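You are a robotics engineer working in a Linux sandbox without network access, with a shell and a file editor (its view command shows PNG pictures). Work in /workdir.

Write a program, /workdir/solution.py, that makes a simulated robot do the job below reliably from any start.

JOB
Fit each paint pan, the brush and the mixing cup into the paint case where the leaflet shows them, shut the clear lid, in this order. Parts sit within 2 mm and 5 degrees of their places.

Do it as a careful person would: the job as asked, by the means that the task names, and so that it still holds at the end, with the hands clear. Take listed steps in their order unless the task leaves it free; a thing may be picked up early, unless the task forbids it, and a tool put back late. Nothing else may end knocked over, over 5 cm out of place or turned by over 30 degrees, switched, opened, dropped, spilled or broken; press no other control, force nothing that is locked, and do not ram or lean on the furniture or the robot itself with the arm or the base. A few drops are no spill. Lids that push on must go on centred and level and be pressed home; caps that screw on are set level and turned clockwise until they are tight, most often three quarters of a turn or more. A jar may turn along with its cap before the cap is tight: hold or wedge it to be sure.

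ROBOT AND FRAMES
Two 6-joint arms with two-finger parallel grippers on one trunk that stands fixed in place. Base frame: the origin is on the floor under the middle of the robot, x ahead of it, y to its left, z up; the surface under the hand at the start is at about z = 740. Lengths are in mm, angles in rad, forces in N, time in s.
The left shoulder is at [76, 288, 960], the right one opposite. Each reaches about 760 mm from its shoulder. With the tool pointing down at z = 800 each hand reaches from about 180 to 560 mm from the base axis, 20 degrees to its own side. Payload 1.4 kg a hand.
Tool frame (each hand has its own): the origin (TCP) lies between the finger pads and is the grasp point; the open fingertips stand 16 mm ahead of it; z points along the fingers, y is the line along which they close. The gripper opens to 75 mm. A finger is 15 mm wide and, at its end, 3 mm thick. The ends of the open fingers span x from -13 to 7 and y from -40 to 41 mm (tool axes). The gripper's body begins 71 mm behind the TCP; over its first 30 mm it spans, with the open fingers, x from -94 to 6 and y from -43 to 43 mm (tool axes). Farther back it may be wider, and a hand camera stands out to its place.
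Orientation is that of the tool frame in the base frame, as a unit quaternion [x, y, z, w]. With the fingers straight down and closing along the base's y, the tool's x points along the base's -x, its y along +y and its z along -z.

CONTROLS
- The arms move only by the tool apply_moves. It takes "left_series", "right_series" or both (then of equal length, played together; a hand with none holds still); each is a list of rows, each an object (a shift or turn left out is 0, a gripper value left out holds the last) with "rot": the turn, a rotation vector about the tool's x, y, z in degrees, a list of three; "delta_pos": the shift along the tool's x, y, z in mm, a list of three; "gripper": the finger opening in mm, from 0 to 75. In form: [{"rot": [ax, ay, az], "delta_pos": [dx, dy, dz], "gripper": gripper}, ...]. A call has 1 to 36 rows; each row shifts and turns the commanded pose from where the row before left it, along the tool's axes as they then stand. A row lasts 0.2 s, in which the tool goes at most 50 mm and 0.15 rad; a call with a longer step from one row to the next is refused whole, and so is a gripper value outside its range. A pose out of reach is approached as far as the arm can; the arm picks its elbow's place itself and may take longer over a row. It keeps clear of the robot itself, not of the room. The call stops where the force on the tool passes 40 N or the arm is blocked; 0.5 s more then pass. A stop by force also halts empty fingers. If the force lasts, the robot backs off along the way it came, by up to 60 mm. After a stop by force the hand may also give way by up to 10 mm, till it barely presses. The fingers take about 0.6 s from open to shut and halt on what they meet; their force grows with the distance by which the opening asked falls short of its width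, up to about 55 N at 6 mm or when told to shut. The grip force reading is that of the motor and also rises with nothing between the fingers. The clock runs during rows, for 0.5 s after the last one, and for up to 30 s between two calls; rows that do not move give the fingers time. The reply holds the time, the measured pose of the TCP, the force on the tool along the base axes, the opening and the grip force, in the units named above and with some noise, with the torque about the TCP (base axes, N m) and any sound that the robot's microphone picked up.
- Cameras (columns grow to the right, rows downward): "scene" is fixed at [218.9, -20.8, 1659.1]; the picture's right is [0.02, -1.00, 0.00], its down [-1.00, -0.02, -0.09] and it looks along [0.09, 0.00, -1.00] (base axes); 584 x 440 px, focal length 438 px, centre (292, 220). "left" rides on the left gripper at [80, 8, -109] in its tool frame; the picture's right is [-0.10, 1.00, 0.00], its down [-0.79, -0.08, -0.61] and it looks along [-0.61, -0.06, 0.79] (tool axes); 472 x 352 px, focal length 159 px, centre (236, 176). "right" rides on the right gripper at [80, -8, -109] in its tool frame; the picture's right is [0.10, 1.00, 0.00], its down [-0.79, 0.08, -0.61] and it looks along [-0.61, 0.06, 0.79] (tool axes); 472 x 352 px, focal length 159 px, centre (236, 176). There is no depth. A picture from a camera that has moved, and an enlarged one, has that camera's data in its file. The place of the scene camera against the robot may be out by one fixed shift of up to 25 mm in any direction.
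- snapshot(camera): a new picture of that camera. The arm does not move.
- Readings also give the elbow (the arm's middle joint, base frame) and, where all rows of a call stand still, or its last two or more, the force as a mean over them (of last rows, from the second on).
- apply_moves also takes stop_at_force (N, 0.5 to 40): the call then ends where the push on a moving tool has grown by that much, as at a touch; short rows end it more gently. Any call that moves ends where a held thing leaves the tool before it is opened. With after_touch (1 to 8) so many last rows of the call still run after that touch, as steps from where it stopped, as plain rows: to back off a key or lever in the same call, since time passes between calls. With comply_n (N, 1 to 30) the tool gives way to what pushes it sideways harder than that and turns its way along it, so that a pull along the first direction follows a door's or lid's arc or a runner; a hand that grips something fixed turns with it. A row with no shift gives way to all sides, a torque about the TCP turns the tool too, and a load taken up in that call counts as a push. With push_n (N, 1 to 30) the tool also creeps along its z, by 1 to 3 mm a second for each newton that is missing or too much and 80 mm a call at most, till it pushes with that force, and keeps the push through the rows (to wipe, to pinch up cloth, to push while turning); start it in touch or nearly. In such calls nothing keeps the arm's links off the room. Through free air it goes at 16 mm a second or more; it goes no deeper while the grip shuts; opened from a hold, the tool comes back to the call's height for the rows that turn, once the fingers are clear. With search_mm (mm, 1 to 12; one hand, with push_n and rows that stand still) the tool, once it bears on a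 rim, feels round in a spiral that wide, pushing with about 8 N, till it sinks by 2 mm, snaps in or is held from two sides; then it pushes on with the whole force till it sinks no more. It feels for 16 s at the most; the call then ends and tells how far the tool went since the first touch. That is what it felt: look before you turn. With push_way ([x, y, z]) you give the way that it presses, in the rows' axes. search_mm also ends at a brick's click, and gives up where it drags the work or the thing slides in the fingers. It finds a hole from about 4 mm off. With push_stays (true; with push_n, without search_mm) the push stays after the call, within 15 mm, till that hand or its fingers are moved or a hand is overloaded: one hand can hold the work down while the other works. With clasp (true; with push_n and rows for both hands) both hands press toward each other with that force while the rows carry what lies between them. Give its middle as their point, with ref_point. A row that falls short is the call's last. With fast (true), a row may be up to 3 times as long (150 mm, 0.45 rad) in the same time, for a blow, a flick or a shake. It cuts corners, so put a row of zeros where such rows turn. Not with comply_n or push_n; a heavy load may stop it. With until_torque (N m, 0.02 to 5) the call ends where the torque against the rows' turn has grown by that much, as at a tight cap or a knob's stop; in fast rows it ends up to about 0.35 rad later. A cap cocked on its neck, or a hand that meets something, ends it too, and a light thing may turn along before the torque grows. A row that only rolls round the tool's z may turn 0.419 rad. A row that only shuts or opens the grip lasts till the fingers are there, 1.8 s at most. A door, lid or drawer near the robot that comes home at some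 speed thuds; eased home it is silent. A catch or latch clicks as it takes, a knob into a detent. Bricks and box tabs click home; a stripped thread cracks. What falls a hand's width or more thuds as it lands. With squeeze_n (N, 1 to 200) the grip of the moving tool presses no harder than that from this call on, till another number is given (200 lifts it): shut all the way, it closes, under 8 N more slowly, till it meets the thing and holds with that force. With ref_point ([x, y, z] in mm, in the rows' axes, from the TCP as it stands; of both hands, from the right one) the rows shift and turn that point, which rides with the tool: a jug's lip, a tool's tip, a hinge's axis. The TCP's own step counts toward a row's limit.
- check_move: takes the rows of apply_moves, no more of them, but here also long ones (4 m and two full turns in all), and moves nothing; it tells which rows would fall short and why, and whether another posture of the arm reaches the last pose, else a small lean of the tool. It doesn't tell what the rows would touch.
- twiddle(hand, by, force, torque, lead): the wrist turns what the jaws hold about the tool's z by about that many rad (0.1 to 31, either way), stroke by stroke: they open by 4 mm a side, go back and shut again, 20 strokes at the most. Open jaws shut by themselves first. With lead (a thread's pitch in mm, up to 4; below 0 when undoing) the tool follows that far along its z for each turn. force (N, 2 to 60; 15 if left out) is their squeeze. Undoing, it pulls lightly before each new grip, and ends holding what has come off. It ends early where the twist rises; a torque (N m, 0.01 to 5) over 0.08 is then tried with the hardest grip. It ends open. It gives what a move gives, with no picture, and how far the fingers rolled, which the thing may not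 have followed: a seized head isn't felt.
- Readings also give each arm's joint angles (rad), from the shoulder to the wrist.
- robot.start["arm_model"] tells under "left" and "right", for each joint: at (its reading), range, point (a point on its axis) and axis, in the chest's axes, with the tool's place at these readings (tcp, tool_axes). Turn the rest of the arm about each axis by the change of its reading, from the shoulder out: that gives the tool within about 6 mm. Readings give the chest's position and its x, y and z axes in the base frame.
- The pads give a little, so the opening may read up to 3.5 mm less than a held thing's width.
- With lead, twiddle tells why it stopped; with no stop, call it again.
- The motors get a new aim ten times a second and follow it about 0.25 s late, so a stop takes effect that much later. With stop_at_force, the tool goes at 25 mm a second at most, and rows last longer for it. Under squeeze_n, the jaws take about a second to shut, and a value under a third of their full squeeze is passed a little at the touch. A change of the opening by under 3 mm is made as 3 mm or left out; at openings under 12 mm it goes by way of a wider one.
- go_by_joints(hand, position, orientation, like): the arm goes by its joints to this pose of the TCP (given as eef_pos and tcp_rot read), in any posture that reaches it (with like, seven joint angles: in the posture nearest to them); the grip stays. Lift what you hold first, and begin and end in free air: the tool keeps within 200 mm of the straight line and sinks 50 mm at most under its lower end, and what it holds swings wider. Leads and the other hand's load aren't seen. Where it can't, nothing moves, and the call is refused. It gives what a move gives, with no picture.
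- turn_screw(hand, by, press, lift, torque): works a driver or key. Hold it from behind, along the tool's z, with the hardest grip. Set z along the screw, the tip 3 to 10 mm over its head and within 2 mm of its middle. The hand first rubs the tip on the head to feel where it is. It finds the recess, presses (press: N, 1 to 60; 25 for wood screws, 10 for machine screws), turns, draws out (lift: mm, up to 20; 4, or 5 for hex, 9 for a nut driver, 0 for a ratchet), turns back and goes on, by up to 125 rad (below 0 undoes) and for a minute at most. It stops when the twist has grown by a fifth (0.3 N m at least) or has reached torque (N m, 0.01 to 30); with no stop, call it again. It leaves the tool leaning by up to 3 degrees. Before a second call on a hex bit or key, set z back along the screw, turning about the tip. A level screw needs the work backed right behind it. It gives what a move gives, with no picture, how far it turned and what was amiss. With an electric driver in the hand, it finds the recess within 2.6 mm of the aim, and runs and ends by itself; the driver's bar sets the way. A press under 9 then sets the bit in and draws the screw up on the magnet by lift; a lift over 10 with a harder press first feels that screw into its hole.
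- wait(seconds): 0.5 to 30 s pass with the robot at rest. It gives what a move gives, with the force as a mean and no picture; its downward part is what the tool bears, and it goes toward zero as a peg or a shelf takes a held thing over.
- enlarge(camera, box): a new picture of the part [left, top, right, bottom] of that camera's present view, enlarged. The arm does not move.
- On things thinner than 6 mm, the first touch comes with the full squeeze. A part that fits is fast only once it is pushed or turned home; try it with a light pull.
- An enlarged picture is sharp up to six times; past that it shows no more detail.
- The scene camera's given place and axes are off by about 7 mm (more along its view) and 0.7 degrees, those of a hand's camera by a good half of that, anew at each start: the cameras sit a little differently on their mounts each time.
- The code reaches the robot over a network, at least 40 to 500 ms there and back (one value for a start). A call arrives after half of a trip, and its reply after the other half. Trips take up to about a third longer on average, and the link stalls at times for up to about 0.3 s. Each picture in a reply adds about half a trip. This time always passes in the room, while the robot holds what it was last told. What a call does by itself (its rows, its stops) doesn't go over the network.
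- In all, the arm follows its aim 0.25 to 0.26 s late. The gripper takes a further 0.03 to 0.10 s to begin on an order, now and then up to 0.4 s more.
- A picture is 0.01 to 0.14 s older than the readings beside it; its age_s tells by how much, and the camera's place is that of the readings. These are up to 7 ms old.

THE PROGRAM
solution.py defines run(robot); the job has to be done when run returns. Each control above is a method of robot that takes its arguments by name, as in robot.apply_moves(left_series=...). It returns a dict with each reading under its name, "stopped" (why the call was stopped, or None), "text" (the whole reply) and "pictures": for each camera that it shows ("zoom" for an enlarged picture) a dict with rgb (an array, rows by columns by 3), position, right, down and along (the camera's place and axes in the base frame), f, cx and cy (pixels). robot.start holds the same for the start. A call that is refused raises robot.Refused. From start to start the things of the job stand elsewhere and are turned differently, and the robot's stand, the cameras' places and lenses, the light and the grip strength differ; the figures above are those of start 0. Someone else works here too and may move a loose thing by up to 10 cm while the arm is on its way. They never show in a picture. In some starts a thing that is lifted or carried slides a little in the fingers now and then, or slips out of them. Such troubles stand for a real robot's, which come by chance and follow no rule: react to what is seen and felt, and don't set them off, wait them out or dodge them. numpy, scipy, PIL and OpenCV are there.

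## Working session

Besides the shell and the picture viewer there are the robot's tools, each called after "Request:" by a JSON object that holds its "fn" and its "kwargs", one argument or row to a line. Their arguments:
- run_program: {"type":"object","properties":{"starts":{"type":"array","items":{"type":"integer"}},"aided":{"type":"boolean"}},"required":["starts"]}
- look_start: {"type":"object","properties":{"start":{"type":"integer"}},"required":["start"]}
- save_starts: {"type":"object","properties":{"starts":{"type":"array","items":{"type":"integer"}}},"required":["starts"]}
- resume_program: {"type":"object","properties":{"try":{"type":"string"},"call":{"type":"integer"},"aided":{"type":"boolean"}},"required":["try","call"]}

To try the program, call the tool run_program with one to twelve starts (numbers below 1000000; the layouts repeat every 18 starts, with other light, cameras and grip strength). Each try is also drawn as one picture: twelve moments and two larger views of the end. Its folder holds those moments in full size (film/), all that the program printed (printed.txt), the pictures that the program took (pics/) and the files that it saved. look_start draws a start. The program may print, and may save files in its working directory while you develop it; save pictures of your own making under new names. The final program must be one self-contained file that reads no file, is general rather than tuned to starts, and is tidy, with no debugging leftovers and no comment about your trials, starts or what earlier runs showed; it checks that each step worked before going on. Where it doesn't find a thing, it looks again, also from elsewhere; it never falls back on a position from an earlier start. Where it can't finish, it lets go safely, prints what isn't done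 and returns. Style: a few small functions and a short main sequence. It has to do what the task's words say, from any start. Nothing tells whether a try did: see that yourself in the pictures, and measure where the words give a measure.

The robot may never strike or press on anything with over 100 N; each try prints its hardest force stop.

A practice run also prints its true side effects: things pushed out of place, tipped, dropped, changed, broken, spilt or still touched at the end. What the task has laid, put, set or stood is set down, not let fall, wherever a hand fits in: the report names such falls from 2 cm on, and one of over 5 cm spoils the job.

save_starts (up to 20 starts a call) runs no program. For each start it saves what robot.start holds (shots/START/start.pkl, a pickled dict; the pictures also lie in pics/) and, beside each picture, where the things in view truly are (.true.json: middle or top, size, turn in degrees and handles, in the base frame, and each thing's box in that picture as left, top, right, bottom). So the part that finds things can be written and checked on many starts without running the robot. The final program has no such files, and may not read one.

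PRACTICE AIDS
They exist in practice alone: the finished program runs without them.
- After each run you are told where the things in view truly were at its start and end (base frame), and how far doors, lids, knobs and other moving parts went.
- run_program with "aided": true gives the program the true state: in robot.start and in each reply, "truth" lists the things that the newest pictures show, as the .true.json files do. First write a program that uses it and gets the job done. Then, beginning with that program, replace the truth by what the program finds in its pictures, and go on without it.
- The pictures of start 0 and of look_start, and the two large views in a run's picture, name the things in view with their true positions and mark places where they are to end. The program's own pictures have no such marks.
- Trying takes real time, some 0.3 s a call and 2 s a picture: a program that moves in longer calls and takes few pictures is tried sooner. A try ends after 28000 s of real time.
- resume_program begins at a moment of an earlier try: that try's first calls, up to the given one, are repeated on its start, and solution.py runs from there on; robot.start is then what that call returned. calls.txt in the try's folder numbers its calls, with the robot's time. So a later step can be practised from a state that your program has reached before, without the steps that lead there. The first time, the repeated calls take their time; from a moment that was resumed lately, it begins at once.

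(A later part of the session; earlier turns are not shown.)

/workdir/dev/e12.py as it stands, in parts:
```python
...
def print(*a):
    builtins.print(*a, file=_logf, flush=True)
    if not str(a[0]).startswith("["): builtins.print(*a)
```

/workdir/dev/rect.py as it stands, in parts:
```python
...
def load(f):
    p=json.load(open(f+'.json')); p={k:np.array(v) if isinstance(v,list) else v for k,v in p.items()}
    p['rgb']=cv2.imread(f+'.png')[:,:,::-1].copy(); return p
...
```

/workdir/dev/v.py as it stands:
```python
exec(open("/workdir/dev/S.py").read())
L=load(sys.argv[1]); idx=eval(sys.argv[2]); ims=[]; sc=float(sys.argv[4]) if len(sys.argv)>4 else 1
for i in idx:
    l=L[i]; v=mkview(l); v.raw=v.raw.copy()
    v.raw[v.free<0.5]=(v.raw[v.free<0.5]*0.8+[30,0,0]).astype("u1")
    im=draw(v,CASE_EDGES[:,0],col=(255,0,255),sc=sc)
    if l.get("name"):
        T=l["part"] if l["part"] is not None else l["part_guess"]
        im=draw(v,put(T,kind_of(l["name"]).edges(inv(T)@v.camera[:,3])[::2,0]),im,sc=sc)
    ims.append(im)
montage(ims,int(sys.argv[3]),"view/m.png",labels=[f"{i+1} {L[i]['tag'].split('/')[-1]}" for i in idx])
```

Request:
{"fn": "run_program", "kwargs": {
  "starts": [36,55,57,59,60,61,63,65,66,67,70,71]
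}}

```text
start 36: the program ran to its end; ended at 1156 s after 435 calls; force stops 0; side effects: none; picture: runs/029_start36/film.png
truly, at the start (base frame, mm): red paint pan middle [510.0, -63.0, 747.0], turned -46.0 degrees; orange paint pan middle [537.0, 52.0, 747.0], turned -134.0 degrees; yellow paint pan middle [312.0, -233.0, 747.0], turned 64.0 degrees; green paint pan middle [301.0, 242.0, 747.0], turned 61.0 degrees; blue paint pan middle [512.0, 174.0, 747.0], turned -106.0 degrees; purple paint pan middle [322.0, -61.0, 747.0], turned 155.0 degrees; brown paint pan middle [231.0, -43.0, 747.0], turned 94.0 degrees; black paint pan middle [260.0, 80.0, 747.0], turned 101.0 degrees; paint brush middle [274.0, -171.0, 746.0], turned 177.0 degrees; mixing cup middle [522.0, -199.0, 748.0], turned 110.0 degrees; clear lid middle [501.0, 0.0, 787.0], turned to 130.0 degrees (shut 0.0, open 130.0); paint case middle [415.0, 0.0, 749.0], turned -90.0 degrees; leaflet middle [684.0, 0.0, 873.0], turned -90.0 degrees
truly, at the end (base frame, mm): red paint pan middle [434.0, 98.0, 756.0], turned -90.0 degrees; orange paint pan middle [434.0, 70.0, 756.0], turned 90.0 degrees; yellow paint pan middle [435.0, 42.0, 756.0], turned 90.0 degrees; green paint pan middle [434.0, 14.0, 756.0], turned -90.0 degrees; blue paint pan middle [434.0, -14.0, 756.0], turned 90.0 degrees; purple paint pan middle [434.0, -42.0, 756.0], turned 90.0 degrees; brown paint pan middle [435.0, -70.0, 756.0], turned 90.0 degrees; black paint pan middle [435.0, -98.0, 756.0], turned 90.0 degrees; paint brush middle [391.0, 26.0, 758.0], turned -90.0 degrees; mixing cup middle [391.0, -86.0, 757.0], turned -179.0 degrees; clear lid middle [414.0, 0.0, 765.0],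 turned to -0.0 degrees (shut 0.0, open 130.0)
truly, parts that move: clear lid turns from 0 (shut) to 130 (open) degrees: 130 at the start, -0 to 130 on the way, -0 at the end
Done: all parts are in their places and the lid is shut.

start 55: the program ran to its end; ended at 1331 s after 477 calls; force stops 0; side effects: none; picture: runs/029_start55/film.png
truly, at the start (base frame, mm): red paint pan middle [436.0, -264.0, 747.0], turned 178.0 degrees; orange paint pan middle [519.0, 155.0, 747.0], turned -94.0 degrees; yellow paint pan middle [213.0, -135.0, 747.0], turned 44.0 degrees; green paint pan middle [531.0, 86.0, 747.0], turned -81.0 degrees; blue paint pan middle [329.0, 19.0, 747.0], turned -52.0 degrees; purple paint pan middle [309.0, -270.0, 747.0], turned -70.0 degrees; brown paint pan middle [418.0, 214.0, 747.0], turned -103.0 degrees; black paint pan middle [254.0, 18.0, 747.0], turned 4.0 degrees; paint brush middle [430.0, -372.0, 746.0], turned 175.0 degrees; mixing cup middle [300.0, -165.0, 748.0], turned -140.0 degrees; clear lid middle [501.0, -50.0, 787.0], turned to 130.0 degrees (shut 0.0, open 130.0); paint case middle [415.0, -50.0, 749.0], turned -90.0 degrees; leaflet middle [680.0, 42.0, 873.0], turned -91.0 degrees
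truly, at the end (base frame, mm): red paint pan middle [435.0, 48.0, 756.0], turned 90.0 degrees; orange paint pan middle [435.0, 19.0, 756.0], turned -90.0 degrees; yellow paint pan middle [435.0, -8.0, 756.0], turned 90.0 degrees; green paint pan middle [435.0, -36.0, 756.0], turned 90.0 degrees; blue paint pan middle [435.0, -64.0, 756.0], turned -90.0 degrees; purple paint pan middle [435.0, -92.0, 756.0], turned 90.0 degrees; brown paint pan middle [435.0, -121.0, 756.0], turned -90.0 degrees; black paint pan middle [435.0, -148.0, 756.0], turned -90.0 degrees; paint brush middle [392.0, -24.0, 758.0], turned -90.0 degrees; mixing cup middle [392.0, -136.0, 757.0], turned -163.0 degrees; clear lid middle [414.0, -50.0, 765.0], turned to -0.0 degrees (shut 0.0, open 130.0); paint case middle [415.0, -50.0, 749.0], turned -90.0 degrees
truly, parts that move: clear lid turns from 0 (shut) to 130 (open) degrees: 130 at the start, 0 to 130 on the way, -0 at the end
Trying again: the lid's label is not in sight.
Done: all parts are in their places and the lid is shut.

start 57: the program ran to its end; ended at 1044 s after 440 calls; force stops 0; side effects: none; picture: runs/029_start57/film.png
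truly, at the start (base frame, mm): orange paint pan middle [560.0, 370.0, 747.0], turned -172.0 degrees; yellow paint pan middle [338.0, -68.0, 747.0], turned 4.0 degrees; green paint pan middle [498.0, 310.0, 747.0], turned 92.0 degrees; blue paint pan middle [348.0, 272.0, 747.0], turned 53.0 degrees; purple paint pan middle [400.0, -109.0, 747.0], turned 35.0 degrees; brown paint pan middle [314.0, 164.0, 747.0], turned -82.0 degrees; black paint pan middle [390.0, 354.0, 747.0], turned -149.0 degrees; paint brush middle [461.0, -179.0, 746.0], turned 80.0 degrees; mixing cup middle [308.0, -222.0, 748.0], turned -74.0 degrees; clear lid middle [551.0, 100.0, 787.0], turned to 130.0 degrees (shut 0.0, open 130.0); paint case middle [465.0, 100.0, 749.0], turned -90.0 degrees; leaflet middle [708.0, 190.0, 873.0], turned -88.0 degrees
truly, at the end (base frame, mm): red paint pan middle [485.0, 198.0, 756.0], turned -90.0 degrees; orange paint pan middle [484.0, 170.0, 756.0], turned 90.0 degrees; yellow paint pan middle [484.0, 142.0, 756.0], turned -90.0 degrees; green paint pan middle [484.0, 114.0, 756.0], turned -90.0 degrees; blue paint pan middle [484.0, 86.0, 756.0], turned -90.0 degrees; purple paint pan middle [484.0, 58.0, 756.0], turned -90.0 degrees; brown paint pan middle [484.0, 30.0, 756.0], turned -90.0 degrees; black paint pan middle [485.0, 2.0, 756.0], turned 90.0 degrees; paint brush middle [441.0, 128.0, 758.0], turned -90.0 degrees; mixing cup middle [441.0, 14.0, 757.0], turned -131.0 degrees; clear lid middle [464.0, 100.0, 765.0], turned to -0.0 degrees (shut 0.0, open 130.0); paint case middle [464.0, 100.0, 749.0], turned -90.0 degrees
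truly, parts that move: clear lid turns from 0 (shut) to 130 (open) degrees: 130 at the start, -0 to 130 on the way, -0 at the end
Done: all parts are in their places and the lid is shut.

start 59: the program ran to its end; ended at 1553 s after 554 calls; force stops 0; side effects: none; picture: runs/029_start59/film.png
truly, at the start (base frame, mm): red paint pan middle [338.0, -190.0, 747.0], turned -169.0 degrees; orange paint pan middle [285.0, 299.0, 747.0], turned 119.0 degrees; yellow paint pan middle [461.0, -303.0, 747.0], turned 62.0 degrees; green paint pan middle [566.0, 20.0, 747.0], turned 171.0 degrees; blue paint pan middle [536.0, 287.0, 747.0], turned -50.0 degrees; purple paint pan middle [594.0, -80.0, 747.0], turned -57.0 degrees; brown paint pan middle [343.0, 97.0, 747.0], turned 169.0 degrees; black paint pan middle [379.0, 173.0, 747.0], turned 90.0 degrees; paint brush middle [504.0, 199.0, 746.0], turned 176.0 degrees; mixing cup middle [450.0, -216.0, 748.0], turned 144.0 degrees; clear lid middle [551.0, 0.0, 787.0], turned to 130.0 degrees (shut 0.0, open 130.0); paint case middle [465.0, 0.0, 749.0], turned -90.0 degrees; leaflet middle [734.0, 0.0, 873.0], turned -90.0 degrees
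truly, at the end (base frame, mm): red paint pan middle [472.0, 100.0, 759.0], turned -98.0 degrees; orange paint pan middle [468.0, 73.0, 759.0], turned 82.0 degrees; yellow paint pan middle [464.0, 45.0, 759.0], turned -98.0 degrees; green paint pan middle [285.0, 20.0, 747.0], turned 180.0 degrees; blue paint pan middle [536.0, 287.0, 747.0], turned -50.0 degrees; purple paint pan middle [345.0, -123.0, 747.0], turned 0.0 degrees; brown paint pan middle [343.0, 97.0, 747.0], turned 169.0 degrees; black paint pan middle [379.0, 173.0, 747.0], turned 90.0 degrees; paint brush middle [504.0, 199.0, 746.0], turned 176.0 degrees; mixing cup middle [450.0, -216.0, 748.0], turned 144.0 degrees; clear lid middle [525.0, -6.0, 783.0], turned to 130.0 degrees (shut 0.0, open 130.0)
truly, parts that move: clear lid turns from 0 (shut) to 130 (open) degrees: 130 at the start, 2.5 to 130 on the way, 130 at the end
Trying again: another part lies in the way.
Trying again: the lid's label is not in sight.
Trying again: the green part would not go in.
Trying again: the green part would not go in.
Trying again: the green part would not go in.
Trying again: the green part would not go in.
Gave up: the green part is not in its place. Not done: green, blue, purple, brown, black, brush, cup, lid.

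start 60: the program ran to its end; ended at 1306 s after 506 calls; force stops 0; side effects: none; picture: runs/029_start60/film.png
truly, at the start (base frame, mm): red paint pan middle [336.0, -126.0, 747.0], turned 61.0 degrees; orange paint pan middle [371.0, 318.0, 747.0], turned -157.0 degrees; yellow paint pan middle [579.0, -67.0, 747.0], turned 177.0 degrees; green paint pan middle [478.0, 382.0, 747.0], turned -74.0 degrees; blue paint pan middle [490.0, 312.0, 747.0], turned 42.0 degrees; purple paint pan middle [418.0, -235.0, 747.0], turned -34.0 degrees; brown paint pan middle [346.0, 208.0, 747.0], turned -119.0 degrees; black paint pan middle [548.0, 334.0, 747.0], turned 51.0 degrees; paint brush middle [406.0, -92.0, 746.0], turned -86.0 degrees; mixing cup middle [472.0, -154.0, 748.0], turned 121.0 degrees; clear lid middle [601.0, 100.0, 787.0], turned to 130.0 degrees (shut 0.0, open 130.0)
truly, at the end (base frame, mm): red paint pan middle [535.0, 198.0, 756.0], turned 90.0 degrees; orange paint pan middle [535.0, 170.0, 756.0], turned 90.0 degrees; yellow paint pan middle [535.0, 141.0, 756.0], turned -90.0 degrees; green paint pan middle [535.0, 113.0, 756.0], turned -90.0 degrees; blue paint pan middle [535.0, 86.0, 756.0], turned -90.0 degrees; purple paint pan middle [535.0, 58.0, 756.0], turned -90.0 degrees; brown paint pan middle [535.0, 30.0, 756.0], turned 90.0 degrees; black paint pan middle [535.0, 2.0, 756.0], turned -90.0 degrees; paint brush middle [492.0, 128.0, 758.0], turned -90.0 degrees; mixing cup middle [492.0, 14.0, 757.0], turned 118.0 degrees; clear lid middle [514.0, 99.0, 765.0], turned to -0.0 degrees (shut 0.0, open 130.0); paint case middle [515.0, 99.0, 749.0], turned -90.0 degrees
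truly, parts that move: clear lid turns from 0 (shut) to 130 (open) degrees: 130 at the start, -0 to 130 on the way, -0 at the end
Done: all parts are in their places and the lid is shut.

start 61: the program ran to its end; ended at 993 s after 401 calls; force stops 0; side effects: none; picture: runs/029_start61/film.png
truly, at the start (base frame, mm): red paint pan middle [260.0, 117.0, 747.0], turned -9.0 degrees; orange paint pan middle [360.0, 260.0, 747.0], turned -128.0 degrees; yellow paint pan middle [367.0, -9.0, 747.0], turned 75.0 degrees; green paint pan middle [513.0, 416.0, 747.0], turned -36.0 degrees; blue paint pan middle [570.0, 381.0, 747.0], turned 8.0 degrees; purple paint pan middle [458.0, -143.0, 747.0], turned 122.0 degrees; brown paint pan middle [371.0, 436.0, 747.0], turned -169.0 degrees; black paint pan middle [436.0, 299.0, 747.0], turned 25.0 degrees; paint brush middle [347.0, 375.0, 746.0], turned -166.0 degrees; mixing cup middle [672.0, -130.0, 748.0], turned -179.0 degrees; clear lid middle [551.0, 100.0, 787.0], turned to 130.0 degrees (shut 0.0, open 130.0); paint case middle [465.0, 100.0, 749.0], turned -90.0 degrees
truly, at the end (base frame, mm): red paint pan middle [484.0, 197.0, 756.0], turned 89.0 degrees; orange paint pan middle [484.0, 170.0, 756.0], turned 90.0 degrees; yellow paint pan middle [485.0, 142.0, 756.0], turned 90.0 degrees; green paint pan middle [484.0, 113.0, 756.0], turned -90.0 degrees; blue paint pan middle [484.0, 86.0, 756.0], turned -90.0 degrees; purple paint pan middle [485.0, 57.0, 756.0], turned 90.0 degrees; brown paint pan middle [484.0, 29.0, 756.0], turned 90.0 degrees; black paint pan middle [484.0, 2.0, 756.0], turned -90.0 degrees; paint brush middle [441.0, 128.0, 758.0], turned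 -90.0 degrees; mixing cup middle [441.0, 13.0, 757.0], turned -170.0 degrees; clear lid middle [463.0, 99.0, 765.0], turned to -0.0 degrees (shut 0.0, open 130.0); paint case middle [464.0, 99.0, 749.0], turned -90.0 degrees
truly, parts that move: clear lid turns from 0 (shut) to 130 (open) degrees: 130 at the start, -0 to 130 on the way, -0 at the end
Done: all parts are in their places and the lid is shut.

start 63: the program ran to its end; ended at 1117 s after 498 calls; force stops 0; side effects: none; picture: runs/029_start63/film.png
truly, at the start (base frame, mm): red paint pan middle [324.0, -91.0, 747.0], turned 38.0 degrees; orange paint pan middle [361.0, 424.0, 747.0], turned -52.0 degrees; yellow paint pan middle [309.0, -206.0, 747.0], turned 171.0 degrees; green paint pan middle [621.0, 367.0, 747.0], turned 112.0 degrees; blue paint pan middle [382.0, -12.0, 747.0], turned 173.0 degrees; purple paint pan middle [472.0, -193.0, 747.0], turned 68.0 degrees; brown paint pan middle [467.0, 259.0, 747.0], turned -10.0 degrees; black paint pan middle [375.0, 119.0, 747.0], turned -122.0 degrees; paint brush middle [279.0, 118.0, 746.0], turned -119.0 degrees; mixing cup middle [373.0, 51.0, 748.0], turned 133.0 degrees; clear lid middle [551.0, 50.0, 787.0], turned to 130.0 degrees (shut 0.0, open 130.0); paint case middle [465.0, 50.0, 749.0], turned -90.0 degrees; leaflet middle [665.0, 30.0, 873.0], turned -99.0 degrees
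truly, at the end (base frame, mm): red paint pan middle [485.0, 148.0, 756.0], turned 90.0 degrees; orange paint pan middle [485.0, 119.0, 756.0], turned -90.0 degrees; yellow paint pan middle [485.0, 91.0, 756.0], turned 90.0 degrees; green paint pan middle [485.0, 63.0, 756.0], turned -90.0 degrees; blue paint pan middle [485.0, 35.0, 756.0], turned 90.0 degrees; purple paint pan middle [484.0, 8.0, 756.0], turned 90.0 degrees; brown paint pan middle [484.0, -20.0, 756.0], turned -90.0 degrees; black paint pan middle [485.0, -48.0, 756.0], turned 90.0 degrees; paint brush middle [441.0, 77.0, 758.0], turned -90.0 degrees; mixing cup middle [441.0, -37.0, 757.0], turned 135.0 degrees; clear lid middle [464.0, 49.0, 765.0], turned to -0.0 degrees (shut 0.0, open 130.0)
truly, parts that move: clear lid turns from 0 (shut) to 130 (open) degrees: 130 at the start, -0 to 130 on the way, -0 at the end
Done: all parts are in their places and the lid is shut.

start 65: the program ran to its end; ended at 1024 s after 404 calls; force stops 0; side effects: none; picture: runs/029_start65/film.png
truly, at the start (base frame, mm): red paint pan middle [475.0, -245.0, 747.0], turned 2.0 degrees; orange paint pan middle [271.0, 298.0, 747.0], turned -95.0 degrees; yellow paint pan middle [326.0, -32.0, 747.0], turned 60.0 degrees; green paint pan middle [476.0, 129.0, 747.0], turned -31.0 degrees; blue paint pan middle [320.0, 115.0, 747.0], turned -163.0 degrees; purple paint pan middle [519.0, -172.0, 747.0], turned -8.0 degrees; brown paint pan middle [287.0, 220.0, 747.0], turned -75.0 degrees; black paint pan middle [542.0, 281.0, 747.0], turned -142.0 degrees; paint brush middle [309.0, -349.0, 746.0], turned 82.0 degrees; mixing cup middle [309.0, -168.0, 748.0], turned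 -179.0 degrees; clear lid middle [501.0, -50.0, 787.0], turned to 130.0 degrees (shut 0.0, open 130.0); paint case middle [415.0, -50.0, 749.0], turned -90.0 degrees; leaflet middle [684.0, -50.0, 873.0], turned -90.0 degrees
truly, at the end (base frame, mm): red paint pan middle [435.0, 47.0, 756.0], turned 90.0 degrees; orange paint pan middle [435.0, 19.0, 756.0], turned 90.0 degrees; yellow paint pan middle [435.0, -9.0, 756.0], turned -90.0 degrees; green paint pan middle [435.0, -37.0, 756.0], turned -90.0 degrees; blue paint pan middle [435.0, -64.0, 756.0], turned 90.0 degrees; purple paint pan middle [435.0, -92.0, 756.0], turned 90.0 degrees; brown paint pan middle [435.0, -120.0, 756.0], turned -90.0 degrees; black paint pan middle [435.0, -149.0, 756.0], turned 90.0 degrees; paint brush middle [391.0, -24.0, 758.0], turned -90.0 degrees; mixing cup middle [391.0, -137.0, 757.0], turned 165.0 degrees; clear lid middle [414.0, -51.0, 765.0], turned to -0.0 degrees (shut 0.0, open 130.0); paint case middle [415.0, -51.0, 749.0], turned -90.0 degrees
truly, parts that move: clear lid turns from 0 (shut) to 130 (open) degrees: 130 at the start, -0 to 130 on the way, -0 at the end
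Done: all parts are in their places and the lid is shut.

start 66: the program ran to its end; ended at 1030 s after 380 calls; force stops 0; side effects: none; picture: runs/029_start66/film.png
truly, at the start (base frame, mm): red paint pan middle [616.0, -98.0, 747.0], turned -161.0 degrees; orange paint pan middle [335.0, 327.0, 747.0], turned -50.0 degrees; yellow paint pan middle [280.0, -157.0, 747.0], turned 168.0 degrees; green paint pan middle [436.0, 464.0, 747.0], turned -153.0 degrees; blue paint pan middle [328.0, 255.0, 747.0], turned -172.0 degrees; purple paint pan middle [312.0, -89.0, 747.0], turned 137.0 degrees; brown paint pan middle [493.0, 281.0, 747.0], turned -2.0 degrees; black paint pan middle [334.0, 173.0, 747.0], turned -48.0 degrees; paint brush middle [262.0, 198.0, 746.0], turned 93.0 degrees; mixing cup middle [462.0, -112.0, 748.0], turned -74.0 degrees; clear lid middle [551.0, 100.0, 787.0], turned to 130.0 degrees (shut 0.0, open 130.0); paint case middle [465.0, 100.0, 749.0], turned -90.0 degrees; leaflet middle [706.0, 179.0, 873.0], turned -97.0 degrees
truly, at the end (base frame, mm): red paint pan middle [485.0, 199.0, 756.0], turned 90.0 degrees; orange paint pan middle [485.0, 171.0, 756.0], turned -90.0 degrees; yellow paint pan middle [485.0, 142.0, 756.0], turned 90.0 degrees; green paint pan middle [485.0, 114.0, 756.0], turned 90.0 degrees; blue paint pan middle [484.0, 86.0, 756.0], turned 90.0 degrees; purple paint pan middle [485.0, 58.0, 756.0], turned 90.0 degrees; brown paint pan middle [485.0, 31.0, 756.0], turned -90.0 degrees; black paint pan middle [484.0, 2.0, 756.0], turned -90.0 degrees; paint brush middle [442.0, 129.0, 758.0], turned -90.0 degrees; mixing cup middle [441.0, 14.0, 757.0], turned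 -77.0 degrees; clear lid middle [464.0, 100.0, 765.0], turned to -0.0 degrees (shut 0.0, open 130.0); paint case middle [464.0, 100.0, 749.0], turned -90.0 degrees
truly, parts that move: clear lid turns from 0 (shut) to 130 (open) degrees: 130 at the start, -0 to 130 on the way, -0 at the end
Done: all parts are in their places and the lid is shut.

start 67: the program ran to its end; ended at 1203 s after 404 calls; force stops 0; side effects: none; picture: runs/029_start67/film.png
truly, at the start (base frame, mm): red paint pan middle [269.0, 57.0, 747.0], turned 9.0 degrees; orange paint pan middle [542.0, 111.0, 747.0], turned -50.0 degrees; yellow paint pan middle [448.0, -236.0, 747.0], turned 6.0 degrees; green paint pan middle [416.0, 324.0, 747.0], turned -33.0 degrees; blue paint pan middle [403.0, 243.0, 747.0], turned 121.0 degrees; purple paint pan middle [370.0, -336.0, 747.0], turned -85.0 degrees; brown paint pan middle [265.0, 218.0, 747.0], turned 96.0 degrees; black paint pan middle [572.0, 254.0, 747.0], turned -8.0 degrees; paint brush middle [263.0, 147.0, 746.0], turned 156.0 degrees; mixing cup middle [348.0, -233.0, 748.0], turned 28.0 degrees; clear lid middle [501.0, 0.0, 787.0], turned to 130.0 degrees (shut 0.0, open 130.0); paint case middle [415.0, 0.0, 749.0], turned -90.0 degrees; leaflet middle [684.0, 0.0, 873.0], turned -90.0 degrees
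truly, at the end (base frame, mm): red paint pan middle [434.0, 98.0, 756.0], turned -90.0 degrees; orange paint pan middle [435.0, 71.0, 756.0], turned -90.0 degrees; yellow paint pan middle [435.0, 42.0, 756.0], turned 90.0 degrees; green paint pan middle [435.0, 15.0, 756.0], turned -90.0 degrees; blue paint pan middle [435.0, -14.0, 756.0], turned 90.0 degrees; purple paint pan middle [434.0, -41.0, 756.0], turned 91.0 degrees; brown paint pan middle [434.0, -69.0, 756.0], turned 90.0 degrees; black paint pan middle [435.0, -98.0, 756.0], turned -90.0 degrees; paint brush middle [391.0, 29.0, 758.0], turned -90.0 degrees; mixing cup middle [391.0, -86.0, 757.0], turned -3.0 degrees; clear lid middle [414.0, 0.0, 765.0], turned to -0.0 degrees (shut 0.0, open 130.0)
truly, parts that move: clear lid turns from 0 (shut) to 130 (open) degrees: 130 at the start, -0 to 130 on the way, -0 at the end
Done: all parts are in their places and the lid is shut.

start 70: the program ran to its end; ended at 989 s after 430 calls; force stops 0; side effects: none; picture: runs/029_start70/film.png
truly, at the start (base frame, mm): red paint pan middle [408.0, -188.0, 747.0], turned -31.0 degrees; orange paint pan middle [399.0, 209.0, 747.0], turned 142.0 degrees; yellow paint pan middle [339.0, 116.0, 747.0], turned 130.0 degrees; green paint pan middle [374.0, 31.0, 747.0], turned -151.0 degrees; blue paint pan middle [470.0, 208.0, 747.0], turned 80.0 degrees; purple paint pan middle [254.0, -19.0, 747.0], turned -109.0 degrees; brown paint pan middle [276.0, 219.0, 747.0], turned -28.0 degrees; black paint pan middle [570.0, 383.0, 747.0], turned -175.0 degrees; paint brush middle [315.0, -193.0, 746.0], turned 70.0 degrees; mixing cup middle [491.0, -221.0, 748.0], turned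 14.0 degrees; clear lid middle [551.0, 0.0, 787.0], turned to 130.0 degrees (shut 0.0, open 130.0); paint case middle [465.0, 0.0, 749.0], turned -90.0 degrees; leaflet middle [733.0, -21.0, 873.0], turned -91.0 degrees
truly, at the end (base frame, mm): red paint pan middle [484.0, 97.0, 756.0], turned -90.0 degrees; orange paint pan middle [484.0, 70.0, 756.0], turned 90.0 degrees; yellow paint pan middle [485.0, 42.0, 756.0], turned 90.0 degrees; green paint pan middle [485.0, 14.0, 756.0], turned 90.0 degrees; blue paint pan middle [485.0, -14.0, 756.0], turned 90.0 degrees; purple paint pan middle [485.0, -42.0, 756.0], turned -90.0 degrees; brown paint pan middle [485.0, -70.0, 756.0], turned -90.0 degrees; black paint pan middle [485.0, -98.0, 756.0], turned 90.0 degrees; paint brush middle [442.0, 28.0, 758.0], turned -90.0 degrees; mixing cup middle [441.0, -86.0, 757.0], turned 38.0 degrees; clear lid middle [464.0, 0.0, 765.0], turned to -0.0 degrees (shut 0.0, open 130.0)
truly, parts that move: clear lid turns from 0 (shut) to 130 (open) degrees: 130 at the start, -0 to 130 on the way, -0 at the end
Done: all parts are in their places and the lid is shut.

start 71: the program ran to its end; ended at 1089 s after 471 calls; force stops 0; side effects: none; picture: runs/029_start71/film.png
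truly, at the start (base frame, mm): red paint pan middle [633.0, -203.0, 747.0], turned 163.0 degrees; orange paint pan middle [415.0, 197.0, 747.0], turned -80.0 degrees; yellow paint pan middle [486.0, -123.0, 747.0], turned 175.0 degrees; green paint pan middle [602.0, 303.0, 747.0], turned 25.0 degrees; blue paint pan middle [429.0, 371.0, 747.0], turned 100.0 degrees; purple paint pan middle [389.0, 3.0, 747.0], turned -86.0 degrees; brown paint pan middle [518.0, 291.0, 747.0], turned 49.0 degrees; black paint pan middle [481.0, 165.0, 747.0], turned 45.0 degrees; paint brush middle [428.0, 283.0, 746.0], turned -35.0 degrees; mixing cup middle [718.0, -247.0, 748.0], turned 65.0 degrees; clear lid middle [651.0, 100.0, 787.0], turned to 130.0 degrees (shut 0.0, open 130.0); paint case middle [565.0, 100.0, 749.0], turned -90.0 degrees; leaflet middle [774.0, 185.0, 873.0], turned -94.0 degrees
truly, at the end (base frame, mm): red paint pan middle [585.0, 197.0, 756.0], turned -90.0 degrees; orange paint pan middle [585.0, 169.0, 756.0], turned 90.0 degrees; yellow paint pan middle [585.0, 141.0, 756.0], turned 90.0 degrees; green paint pan middle [585.0, 113.0, 756.0], turned -90.0 degrees; blue paint pan middle [586.0, 85.0, 756.0], turned -90.0 degrees; purple paint pan middle [586.0, 57.0, 756.0], turned -90.0 degrees; brown paint pan middle [586.0, 29.0, 756.0], turned 90.0 degrees; black paint pan middle [586.0, 1.0, 756.0], turned 90.0 degrees; paint brush middle [542.0, 127.0, 758.0], turned -90.0 degrees; mixing cup middle [542.0, 14.0, 757.0], turned 88.0 degrees; clear lid middle [564.0, 99.0, 765.0], turned to -0.0 degrees (shut 0.0, open 130.0)
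truly, parts that move: clear lid turns from 0 (shut) to 130 (open) degrees: 130 at the start, -0 to 130 on the way, -0 at the end
Trying again: the black part can't be gripped where it lies.
Done: all parts are in their places and the lid is shut.
```

```bash
cd /workdir; grep -vE "slide_in|lower want" runs/029_start59/log.txt | awk '/MOVE yellow/{n++} n>=1' | grep -vE "sight_" | sed -n 1,32p | cut -c1-130; for s in 36 55 65 66 67; do echo $s; grep -E "(in_seat|sight_held) brush" runs/029_start$s/log.txt | cut -c1-85; done
```

```text
[235s #31] MOVE yellow right w36 o52 lean 0 tip 7.5 [  -4. -303.  -16.] -> [-120. -120.  -16.] 0
[254s #32]   cal right False [ 0. -0. -0.  0.  0.  0.]
[288s #35] MOVE yellow left w36 o52 lean 12 tip 7.5 [-120. -120.  -16.] -> [20. 42. -6.] -90
[311s #37] MOVE yellow left w36 o52 lean 0 tip 7.5 [-172. -134.  -16.] -> [20. 42. -6.] -90
[364s #44]    in_seat yellow [20.1 42.5 -6.6] yaw 89.8 tilt [ 0.1 -1.3] | guess [20.  42.  -6.5] sh 1.00 op 44.3 
[369s #44]   route 2 [array([51., 15., 94.]), array([90.,  0., 93.])] 0.4s
[405s #47] lid 2.0 []
[405s #47] MOVE purple right w24 o40 lean 30 tip 7.5 [130. -81. -16.] -> [-120. -120.  -16.] 0
[438s #50]   route 2 [array([  -8., -213.,   45.]), array([-120., -128.,   45.])] 3.5s
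[465s #51] MOVE green left w36 o52 lean 30 tip 7.5 [102.  23. -16.] -> [-90.  60. -16.] -90
[496s #54]   route 3 [array([-21., 278.,  45.]), array([-107.,  124.,   45.]), array([-90.,  68.,  45.])] 1.7s
[519s #55]   route 2 [array([67., 52., 52.]), array([94., 24., 45.])] 0.4s
Trying again: another part lies in the way.
[544s #56] MOVE green right w24 o40 lean 42 tip 7.5 [105.  22. -16.] -> [-180.    0.  -16.] 0
[576s #59]   route 3 [array([118.,  17.,  44.]), array([15., 19., 53.]), array([-180.,  -11.,   44.])] 7.2s
[654s #62]   cal right False [-0. -0. -0.  0.  0.  0.]
[662s #63]   cal right False [ 0. -0. -0.  0.  0.  0.]
[670s #64]   cal right False [-0.  0.  0.  0.  0.  0.]
[678s #65]   cal right False [ 0. -0. -0.  0.  0.  0.]
Trying again: the lid's label is not in sight.
[678s #65] MOVE green left w36 o52 lean 0 tip 7.5 [-178.    2.  -16.] -> [20. 14. -6.] -90
[702s #66]   cal left False [ 0. -0. -0.  0.  0.  0.]
[727s #70]   cal left False [ 0. -0. -0.  0.  0.  0.]
[745s #71]   cal left False [-0. -0. -0.  0.  0.  0.]
[752s #73]   cal left False [-0. -0. -0.  0.  0.  0.]
[769s #74]   cal left False [ 0.  0. -0.  0.  0.  0.]
[776s #76]   cal left False [-0. -0. -0.  0.  0.  0.]
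[795s #77]   cal left False [ 0. -0. -0.  0.  0.  0.]
[802s #79]   cal left False [ 0.  0. -0.  0.  0.  0.]
[821s #80]   cal left False [ 0. -0. -0.  0.  0.  0.]
[828s #82]   cal left False [0. 0. 0. 0. 0. 0.]
[847s #83]   cal left False [ 0.  0. -0.  0.  0.  0.]
36
[932s #103]    sight_held brush [-19.5  27.3  29.1] yaw -89.9 tilt [-0.7 -0. ] | gues
[942s #104]    sight_held brush [-23.1  27.5   1.9] yaw -90.2 tilt [-0.   0.3] | gues
[949s #105]    in_seat brush [-23.1  27.2   1.8] yaw -90.3 tilt [0.  0.2] | guess [-2
[1017s #122]    in_seat brush [-23.   26.    2.2] yaw -90.0 tilt [ 0.  -0.5] | guess 
[1017s #124]    in_seat brush [-23.   25.9   2.2] yaw -89.9 tilt [ 0.  -0.6] | guess 
[1032s #126]    in_seat brush [-23.   26.2   2.1] yaw -90.5 tilt [0.  0.5] | guess [-
[1032s #127]    in_seat brush [-23.   26.2   2.1] yaw -90.5 tilt [0.  0.5] | guess [-
[1044s #129]    in_seat brush [-23.   26.5   1.9] yaw -90.3 tilt [0. 0.] | guess [-23
[1054s #139]    in_seat brush [-23.2  26.1   2.3] yaw -90.3 tilt [-0.  -0.3] | guess 
[1054s #141]    in_seat brush [-23.2  26.    2.3] yaw -90.3 tilt [-0.  -0.3] | guess 
[1066s #143]    in_seat brush [-23.2  26.5   1.9] yaw -90.3 tilt [0. 0.] | guess [-23
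55
[1040s #114]    sight_held brush [-23.9  25.8  24.9] yaw -89.6 tilt [0.2 0.6] | guess
[1051s #115]    sight_held brush [-22.7  27.    1.4] yaw -90.2 tilt [0.1 0.1] | guess
[1059s #116]    in_seat brush [-22.9  26.7   1.8] yaw -90.0 tilt [0.  0.2] | guess [-
[1068s #118]    in_seat brush [-22.9  28.1   2. ] yaw -90.1 tilt [-0. -0.] | guess [-
[1142s #135]    in_seat brush [-22.9  25.7   2.3] yaw -90.2 tilt [-0.  -0.5] | guess 
[1142s #137]    in_seat brush [-22.9  25.7   2.3] yaw -90.2 tilt [-0.  -0.5] | guess 
[1158s #139]    in_seat brush [-22.9  25.9   2.2] yaw -90.1 tilt [0.  0.5] | guess [-
[1158s #140]    in_seat brush [-22.9  25.9   2.2] yaw -90.0 tilt [0.  0.5] | guess [-
[1169s #142]    in_seat brush [-22.8  26.    1.9] yaw -90.1 tilt [0. 0.] | guess [-23
[1195s #147]    sight_held brush [-22.4  27.   25.4] yaw -89.8 tilt [0.3 0.3] | guess
[1206s #148]    sight_held brush [-23.4  26.5   1.5] yaw -90.2 tilt [0.  0.2] | guess
[1212s #150]    sight_held brush [-23.   28.4  24. ] yaw -90.2 tilt [ 0.3 -0. ] | gue
[1223s #151]    sight_held brush [-23.   27.5   1.5] yaw -90.1 tilt [-0.1  0. ] | gue
[1231s #152]    in_seat brush [-23.   27.3   1.8] yaw -90.0 tilt [-0.  0.] | guess [-
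[1238s #162]    in_seat brush [-23.1  27.    1.9] yaw -90.0 tilt [-0.   0.1] | guess 
65
[856s #103]    sight_held brush [-25.5  30.   27.2] yaw -90.5 tilt [ 0.6 -0.8] | gues
[865s #104]    sight_held brush [-23.3  27.6   2.9] yaw -90.0 tilt [-0.2  0.6] | gues
[871s #105]    in_seat brush [-23.4  27.8   1.9] yaw -90.0 tilt [-0.  -0.1] | guess [
[931s #124]    in_seat brush [-23.5  26.9   2.2] yaw -90.0 tilt [-0.  -0.2] | guess [
66
[839s #101]    sight_held brush [-20.6  29.3  28.9] yaw -89.5 tilt [-0.3 -0.1] | gues
[850s #102]    sight_held brush [-22.8  28.    3. ] yaw -89.9 tilt [-0.1 -0. ] | gues
[857s #103]    in_seat brush [-22.9  28.5   1.9] yaw -90.0 tilt [-0.   0.2] | guess [
[927s #120]    in_seat brush [-22.8  28.9   2. ] yaw -90.0 tilt [-0.   0.3] | guess [
67
[990s #101]    sight_held brush [-21.4  29.5  27.4] yaw -90.0 tilt [-0.2 -0.2] | gues
[1002s #102]    sight_held brush [-23.3  27.5   3.3] yaw -89.5 tilt [-0.2  0.1] | gue
[1010s #103]    in_seat brush [-23.4  28.6   2.1] yaw -89.6 tilt [-0.   0.6] | guess 
[1095s #122]    in_seat brush [-23.6  27.8   2.2] yaw -89.9 tilt [ 0.  -0.5] | guess 
```

```bash
cd /workdir && python dev/v.py runs/029_start59 "[59,60,61]" 3 1 && python - <<'EOF'
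import pickle,numpy as np
np.set_printoptions(precision=1,suppress=True,linewidth=200)
for run,lo,hi in (('029_start59',366,402),('029_start59',600,655),('024_start23',610,665)):
    print(run)
    for s in pickle.load(open(f'/workdir/runs/{run}/sends.pkl','rb')):
        if lo<s['t']<hi and ('swing' in s['tag']): print(s['side'][0],round(s['t']),s['tag'][-22:],s['want'][:3,3],s['got'][:3,3],'z',s['got'][:3,2].round(1),'x',s['got'][:3,0].round(1),s['W'][:3])
EOF
```

```text
029_start59
l 373 swing_lid/go/drive [51.5 14.9 94.8] [49.  14.3 91.5] z [ 0.5  0.1 -0.9] x [-0.2  1.   0. ] [ 9.5 -7.9  0.3]
l 376 swing_lid/go/drive [88.8 -3.2 95.3] [88.1 -3.  96.7] z [ 0.6 -0.  -0.8] x [ 0.  1. -0.] [-0.5 -1.   2.8]
l 396 cover/swing_lid/follow [-71.7   2.2  54.4] [-70.9  -0.5  53.4] z [ 0.8 -0.  -0.6] x [-0.  1. -0.] [ 3.8 -3.5 -4.3]
029_start59
r 620 swing_lid/go/drive [-73.   -1.6  56.3] [-72.2  -1.8  52.8] z [ 0.7  0.2 -0.6] x [ 0.2 -1.  -0.1] [-1.5 -5.7  2.9]
r 639 d_way/swing_lid/follow [90.4 -7.1 92. ] [ 95.6 -11.2  93.1] z [ 0.6  0.2 -0.8] x [ 0.1 -1.  -0.2] [ 8.5  5.1 -1.6]
024_start23
r 626 swing_lid/go/drive [-74.7  -2.4  52.8] [-75.2  -3.8  49.3] z [ 0.8 -0.  -0.7] x [-0. -1.  0.] [ 0.9 -1.   3.1]
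r 644 d_way/swing_lid/follow [90.3  0.2 95.3] [100.7   4.1 108.9] z [ 0.6  0.  -0.8] x [-0. -1. -0.] [9.7 7.5 0.5]
```

View /workdir/view/m.png

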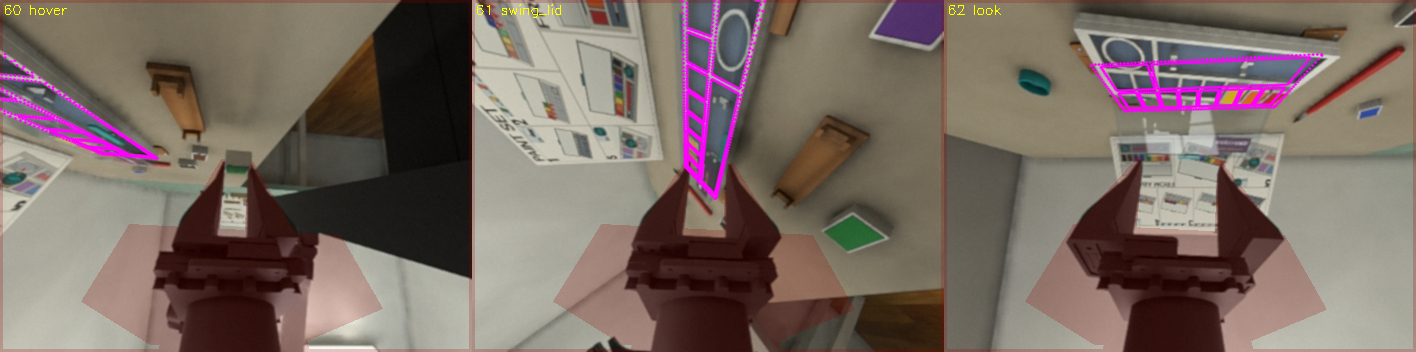

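```bash
cd /workdir && wc -l src/* && cat src/8_lid.py
```

```text
  142 src/1_geometry.py
  121 src/2_views.py
  258 src/3_things.py
  256 src/4_arm.py
  195 src/5_bench.py
   92 src/6_survey.py
  255 src/7_job.py
  183 src/8_lid.py
 1502 total


# ---------------------------------------------------------------- the lid

FORK = 36


def fork_path(side, lean, first, last):
    """Tool poses that swing the open lid down by its tab: the far finger draws it over its balance, the near one bears it."""
    path = []
    for angle, finger in [(a, 1) for a in range(130, 65, -8)] + [(a, -1) for a in range(50, -3, -4)]:
        slant = rot(-Y * np.interp(angle, [0, 130], [last, first]) * DEG)
        tab = put(lid_pose(angle * DEG), TAB) - finger * (FORK / 2 + 2) * slant[:, 0]
        path.append(pose(tab, slant @ downward(side * np.pi / 2, lean * DEG)) @ pose(-9 * Z))
    behind = pose(path[0][:3, 2] * -25 + 8 * rot(-Y * first * DEG)[:, 0]) @ path[0]
    return [behind, behind @ pose(25 * Z), *path, pose(-20 * X) @ path[-1], pose(-25 * X + 30 * Z) @ path[-1]]


def plan_swing(bench):
    room, plans = bench.room(["lid"]), []
    for arm, side, lean, first, last in itertools.product(bench.arms, (-1, 1), (0, -12, 12, -24, 24), (0, 12, 24, 36), (36, 50)):
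        path = fork_path(side, lean, first, last)
        joints = [arm.chain.solve(pose(arm.origin) @ T) for T in path]
        if all(arm.easy(q) for q in joints) and min(room.hand_gap(T, FORK) for T in path) > 0.5:
            plans.append((max(map(arm.strain, joints)) + (first + abs(lean) - last) / 15 + 0.7 * arm.parked, arm, path))
    for _, arm, path in sorted(plans, key=lambda plan: plan[0]):
        if all(arm.joints(T) is not None for T in path):
            return arm, path
    raise Trouble("no way to swing the lid")


def lid_angle(bench, arm):
    """Measures how far the lid stands open."""
    label = np.concatenate([put(lid_pose(angle), LABEL_EDGES[::10, 0]) for angle in (0, LID_OPEN)])
    for _ in range(4):
        view = bench.look(arm, np.r_[label, CASE_EDGES[::25, 0]], 220, rot(-Y * 50 * DEG) @ Z)
        angle = find_lid(view) if bench.calibrate(arm, view) else None
        if angle is not None and angle < 10 * DEG:
            view = arm.picture(np.array([-10, 50, 0]), 95)
            angle = find_lid(view) if bench.calibrate(arm, view) else None
        if angle is not None:
            bench.lid = angle
            return angle
    raise Trouble("the lid's label is not in sight")


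def swing_lid(bench, down):
    """Eases the lid down onto its catch, or opens it from there."""
    for _ in range(3):
        arm, path = plan_swing(bench)
        path = path if down else path[::-1]
        arm.grip(FORK)
        bench.go(arm, arm.aim(path[0]))
        bench.calibrate(arm, arm.picture())
        arm.follow(path, 5)
        bench.lid = CATCH if down else LID_OPEN
        if abs(bench.lid - lid_angle(bench, arm)) < (5 if down else 20) * DEG:
            return
    raise Trouble("the lid did not follow the hand")


def press_lid(bench):
    """Presses the lid's front with the fingertips, a little harder each time, until it clicks."""
    room, plans = bench.room(), []
    for arm, yaw, lean in itertools.product(bench.arms, range(-60, 61, 30), (0, 12, 24)):
        T = pose([-36, 0, 14], downward(yaw * DEG, lean * DEG)) @ pose(-16 * Z)
        joints = [arm.joints(pose(rise * Z) @ T) for rise in (25, -72)]
        if all(q is not None for q in joints) and room.hand_gap(pose(25 * Z) @ T, 0) > 10:
            plans.append((arm.strain(joints[0]) + lean / 12 + 2 * arm.parked, arm, T))
    if not plans:
        raise Trouble("no way to press the lid")
    _, arm, T = min(plans, key=lambda plan: plan[0])
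    arm.grip(0, 40)
    bench.go(arm, arm.aim(pose(25 * Z) @ T))
    for depth in range(0, 73, 6):
        arm.follow([pose(-depth * Z) @ T], 4)
        if "click" in arm.heard:
            break
    arm.follow([pose(25 * Z) @ T], 6)
    return arm


# ---------------------------------------------------------------- the job

def uncover(bench, name):
    """Moves aside what keeps the hand from the part, a neighbour or the open lid; failing that, lets the arms stretch."""
    T, loose = bench.parts[name], [other for other in bench.parts if other not in bench.done]
    for other in sorted(loose, key=lambda other: norm(bench.parts[other][:3, 3] - T[:3, 3]))[1:4]:
        if holds(bench, name, T, room=bench.room([name, other])):
            here = holds(bench, other, bench.parts[other])
            if here:
                return carry(bench, detour(bench, other, here))
    if bench.lid > 2 * CATCH and holds(bench, name, T, room=bench.room([name], CATCH)):
        return swing_lid(bench, down=True)
    if bench.arms[0].spare[2, 0] == ELBOW_STRETCHED:
        bench.forget(name)
    for arm in bench.arms:
        arm.spare[2, 0] = ELBOW_STRETCHED
    raise Trouble(f"the {name} part can't be gripped where it lies")


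def clear_lid_way(bench):
    """Fetches a part that the open lid would cover, or opens the lid if there is none."""
    for name, T in bench.parts.items():
        here = name not in bench.done and T[0, 3] > 50 and holds(bench, name, T)
        if here and not holds(bench, name, T, room=bench.room([name], LID_OPEN)):
            return carry(bench, detour(bench, name, here))
    return swing_lid(bench, down=False)


def next_step(bench, name):
    """Does one thing toward getting the part into its seat; one that may lie askew on the case goes by way of the table."""
    if name in bench.parts and norm((bench.parts[name] - bench.seats[name])[:2, 3]) < 10 and check_seat(bench, name):
        return None
    if name not in bench.parts:
        return search(bench, name)
    if bench.lid < LID_OPEN - 20 * DEG:
        return clear_lid_way(bench)
    here = holds(bench, name, bench.parts[name])
    if not here:
        return uncover(bench, name)
    there = holds(bench, name, bench.seats[name], True)
    direct = (name == "brush" or not on_case(bench.parts[name])) and pair(name, here, best_of(there))
    return carry(bench, direct or detour(bench, name, here) or pair(name, here, there))


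def persist(step, finished, times, complaint):
    """Repeats a step, through a few mishaps, until its work is finished."""
    mishaps = 0
    while not finished():
        if times == 0 or mishaps == 6:
            raise Trouble(complaint)
        times -= 1
        try:
            step()
        except Trouble as trouble:
            mishaps += 1
            print(f"Trying again: {trouble}.")


def inspect(bench):
    """Looks at every seat once more; returns whether all parts are in theirs."""
    arm = min(bench.arms, key=lambda arm: arm.parked)
    bench.calibrate(arm, bench.look(arm, CASE_EDGES[::12, 0], 190))
    bench.done = {name for name in bench.seats if in_seat(bench, arm, name)}
    return all([name in bench.done or check_seat(bench, name) for name in bench.seats])


def fill_case(bench):
    for _ in range(3):
        for name in bench.seats:
            persist(lambda: next_step(bench, name), lambda: name in bench.done, 20, f"the {name} part is not in its place")
        if inspect(bench):
            return
    raise Trouble("not all parts stay in their places")


def shut_lid(bench):
    step = lambda: swing_lid(bench, down=True) if bench.lid > 3 * CATCH else lid_angle(bench, press_lid(bench))
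    persist(step, lambda: bench.lid < CATCH / 3, 6, "the lid did not catch")


def withdraw(bench):
    for arm in sorted(bench.arms, key=lambda arm: arm.parked):
        try:
            bench.park(arm)
        except Trouble as trouble:
            print(f"The {arm.side} hand stays where it is: {trouble}.")


def run(robot):
    bench = None
    try:
        bench = Bench(robot)
        survey(bench)
        fill_case(bench)
        shut_lid(bench)
        print("Done: all parts are in their places and the lid is shut.")
    except Trouble as trouble:
        left = [name for name in PARTS if not bench or name not in bench.done]
        print(f"Gave up: {trouble}. Not done: {', '.join(left + ['lid'])}.")
    if bench:
        withdraw(bench)
```

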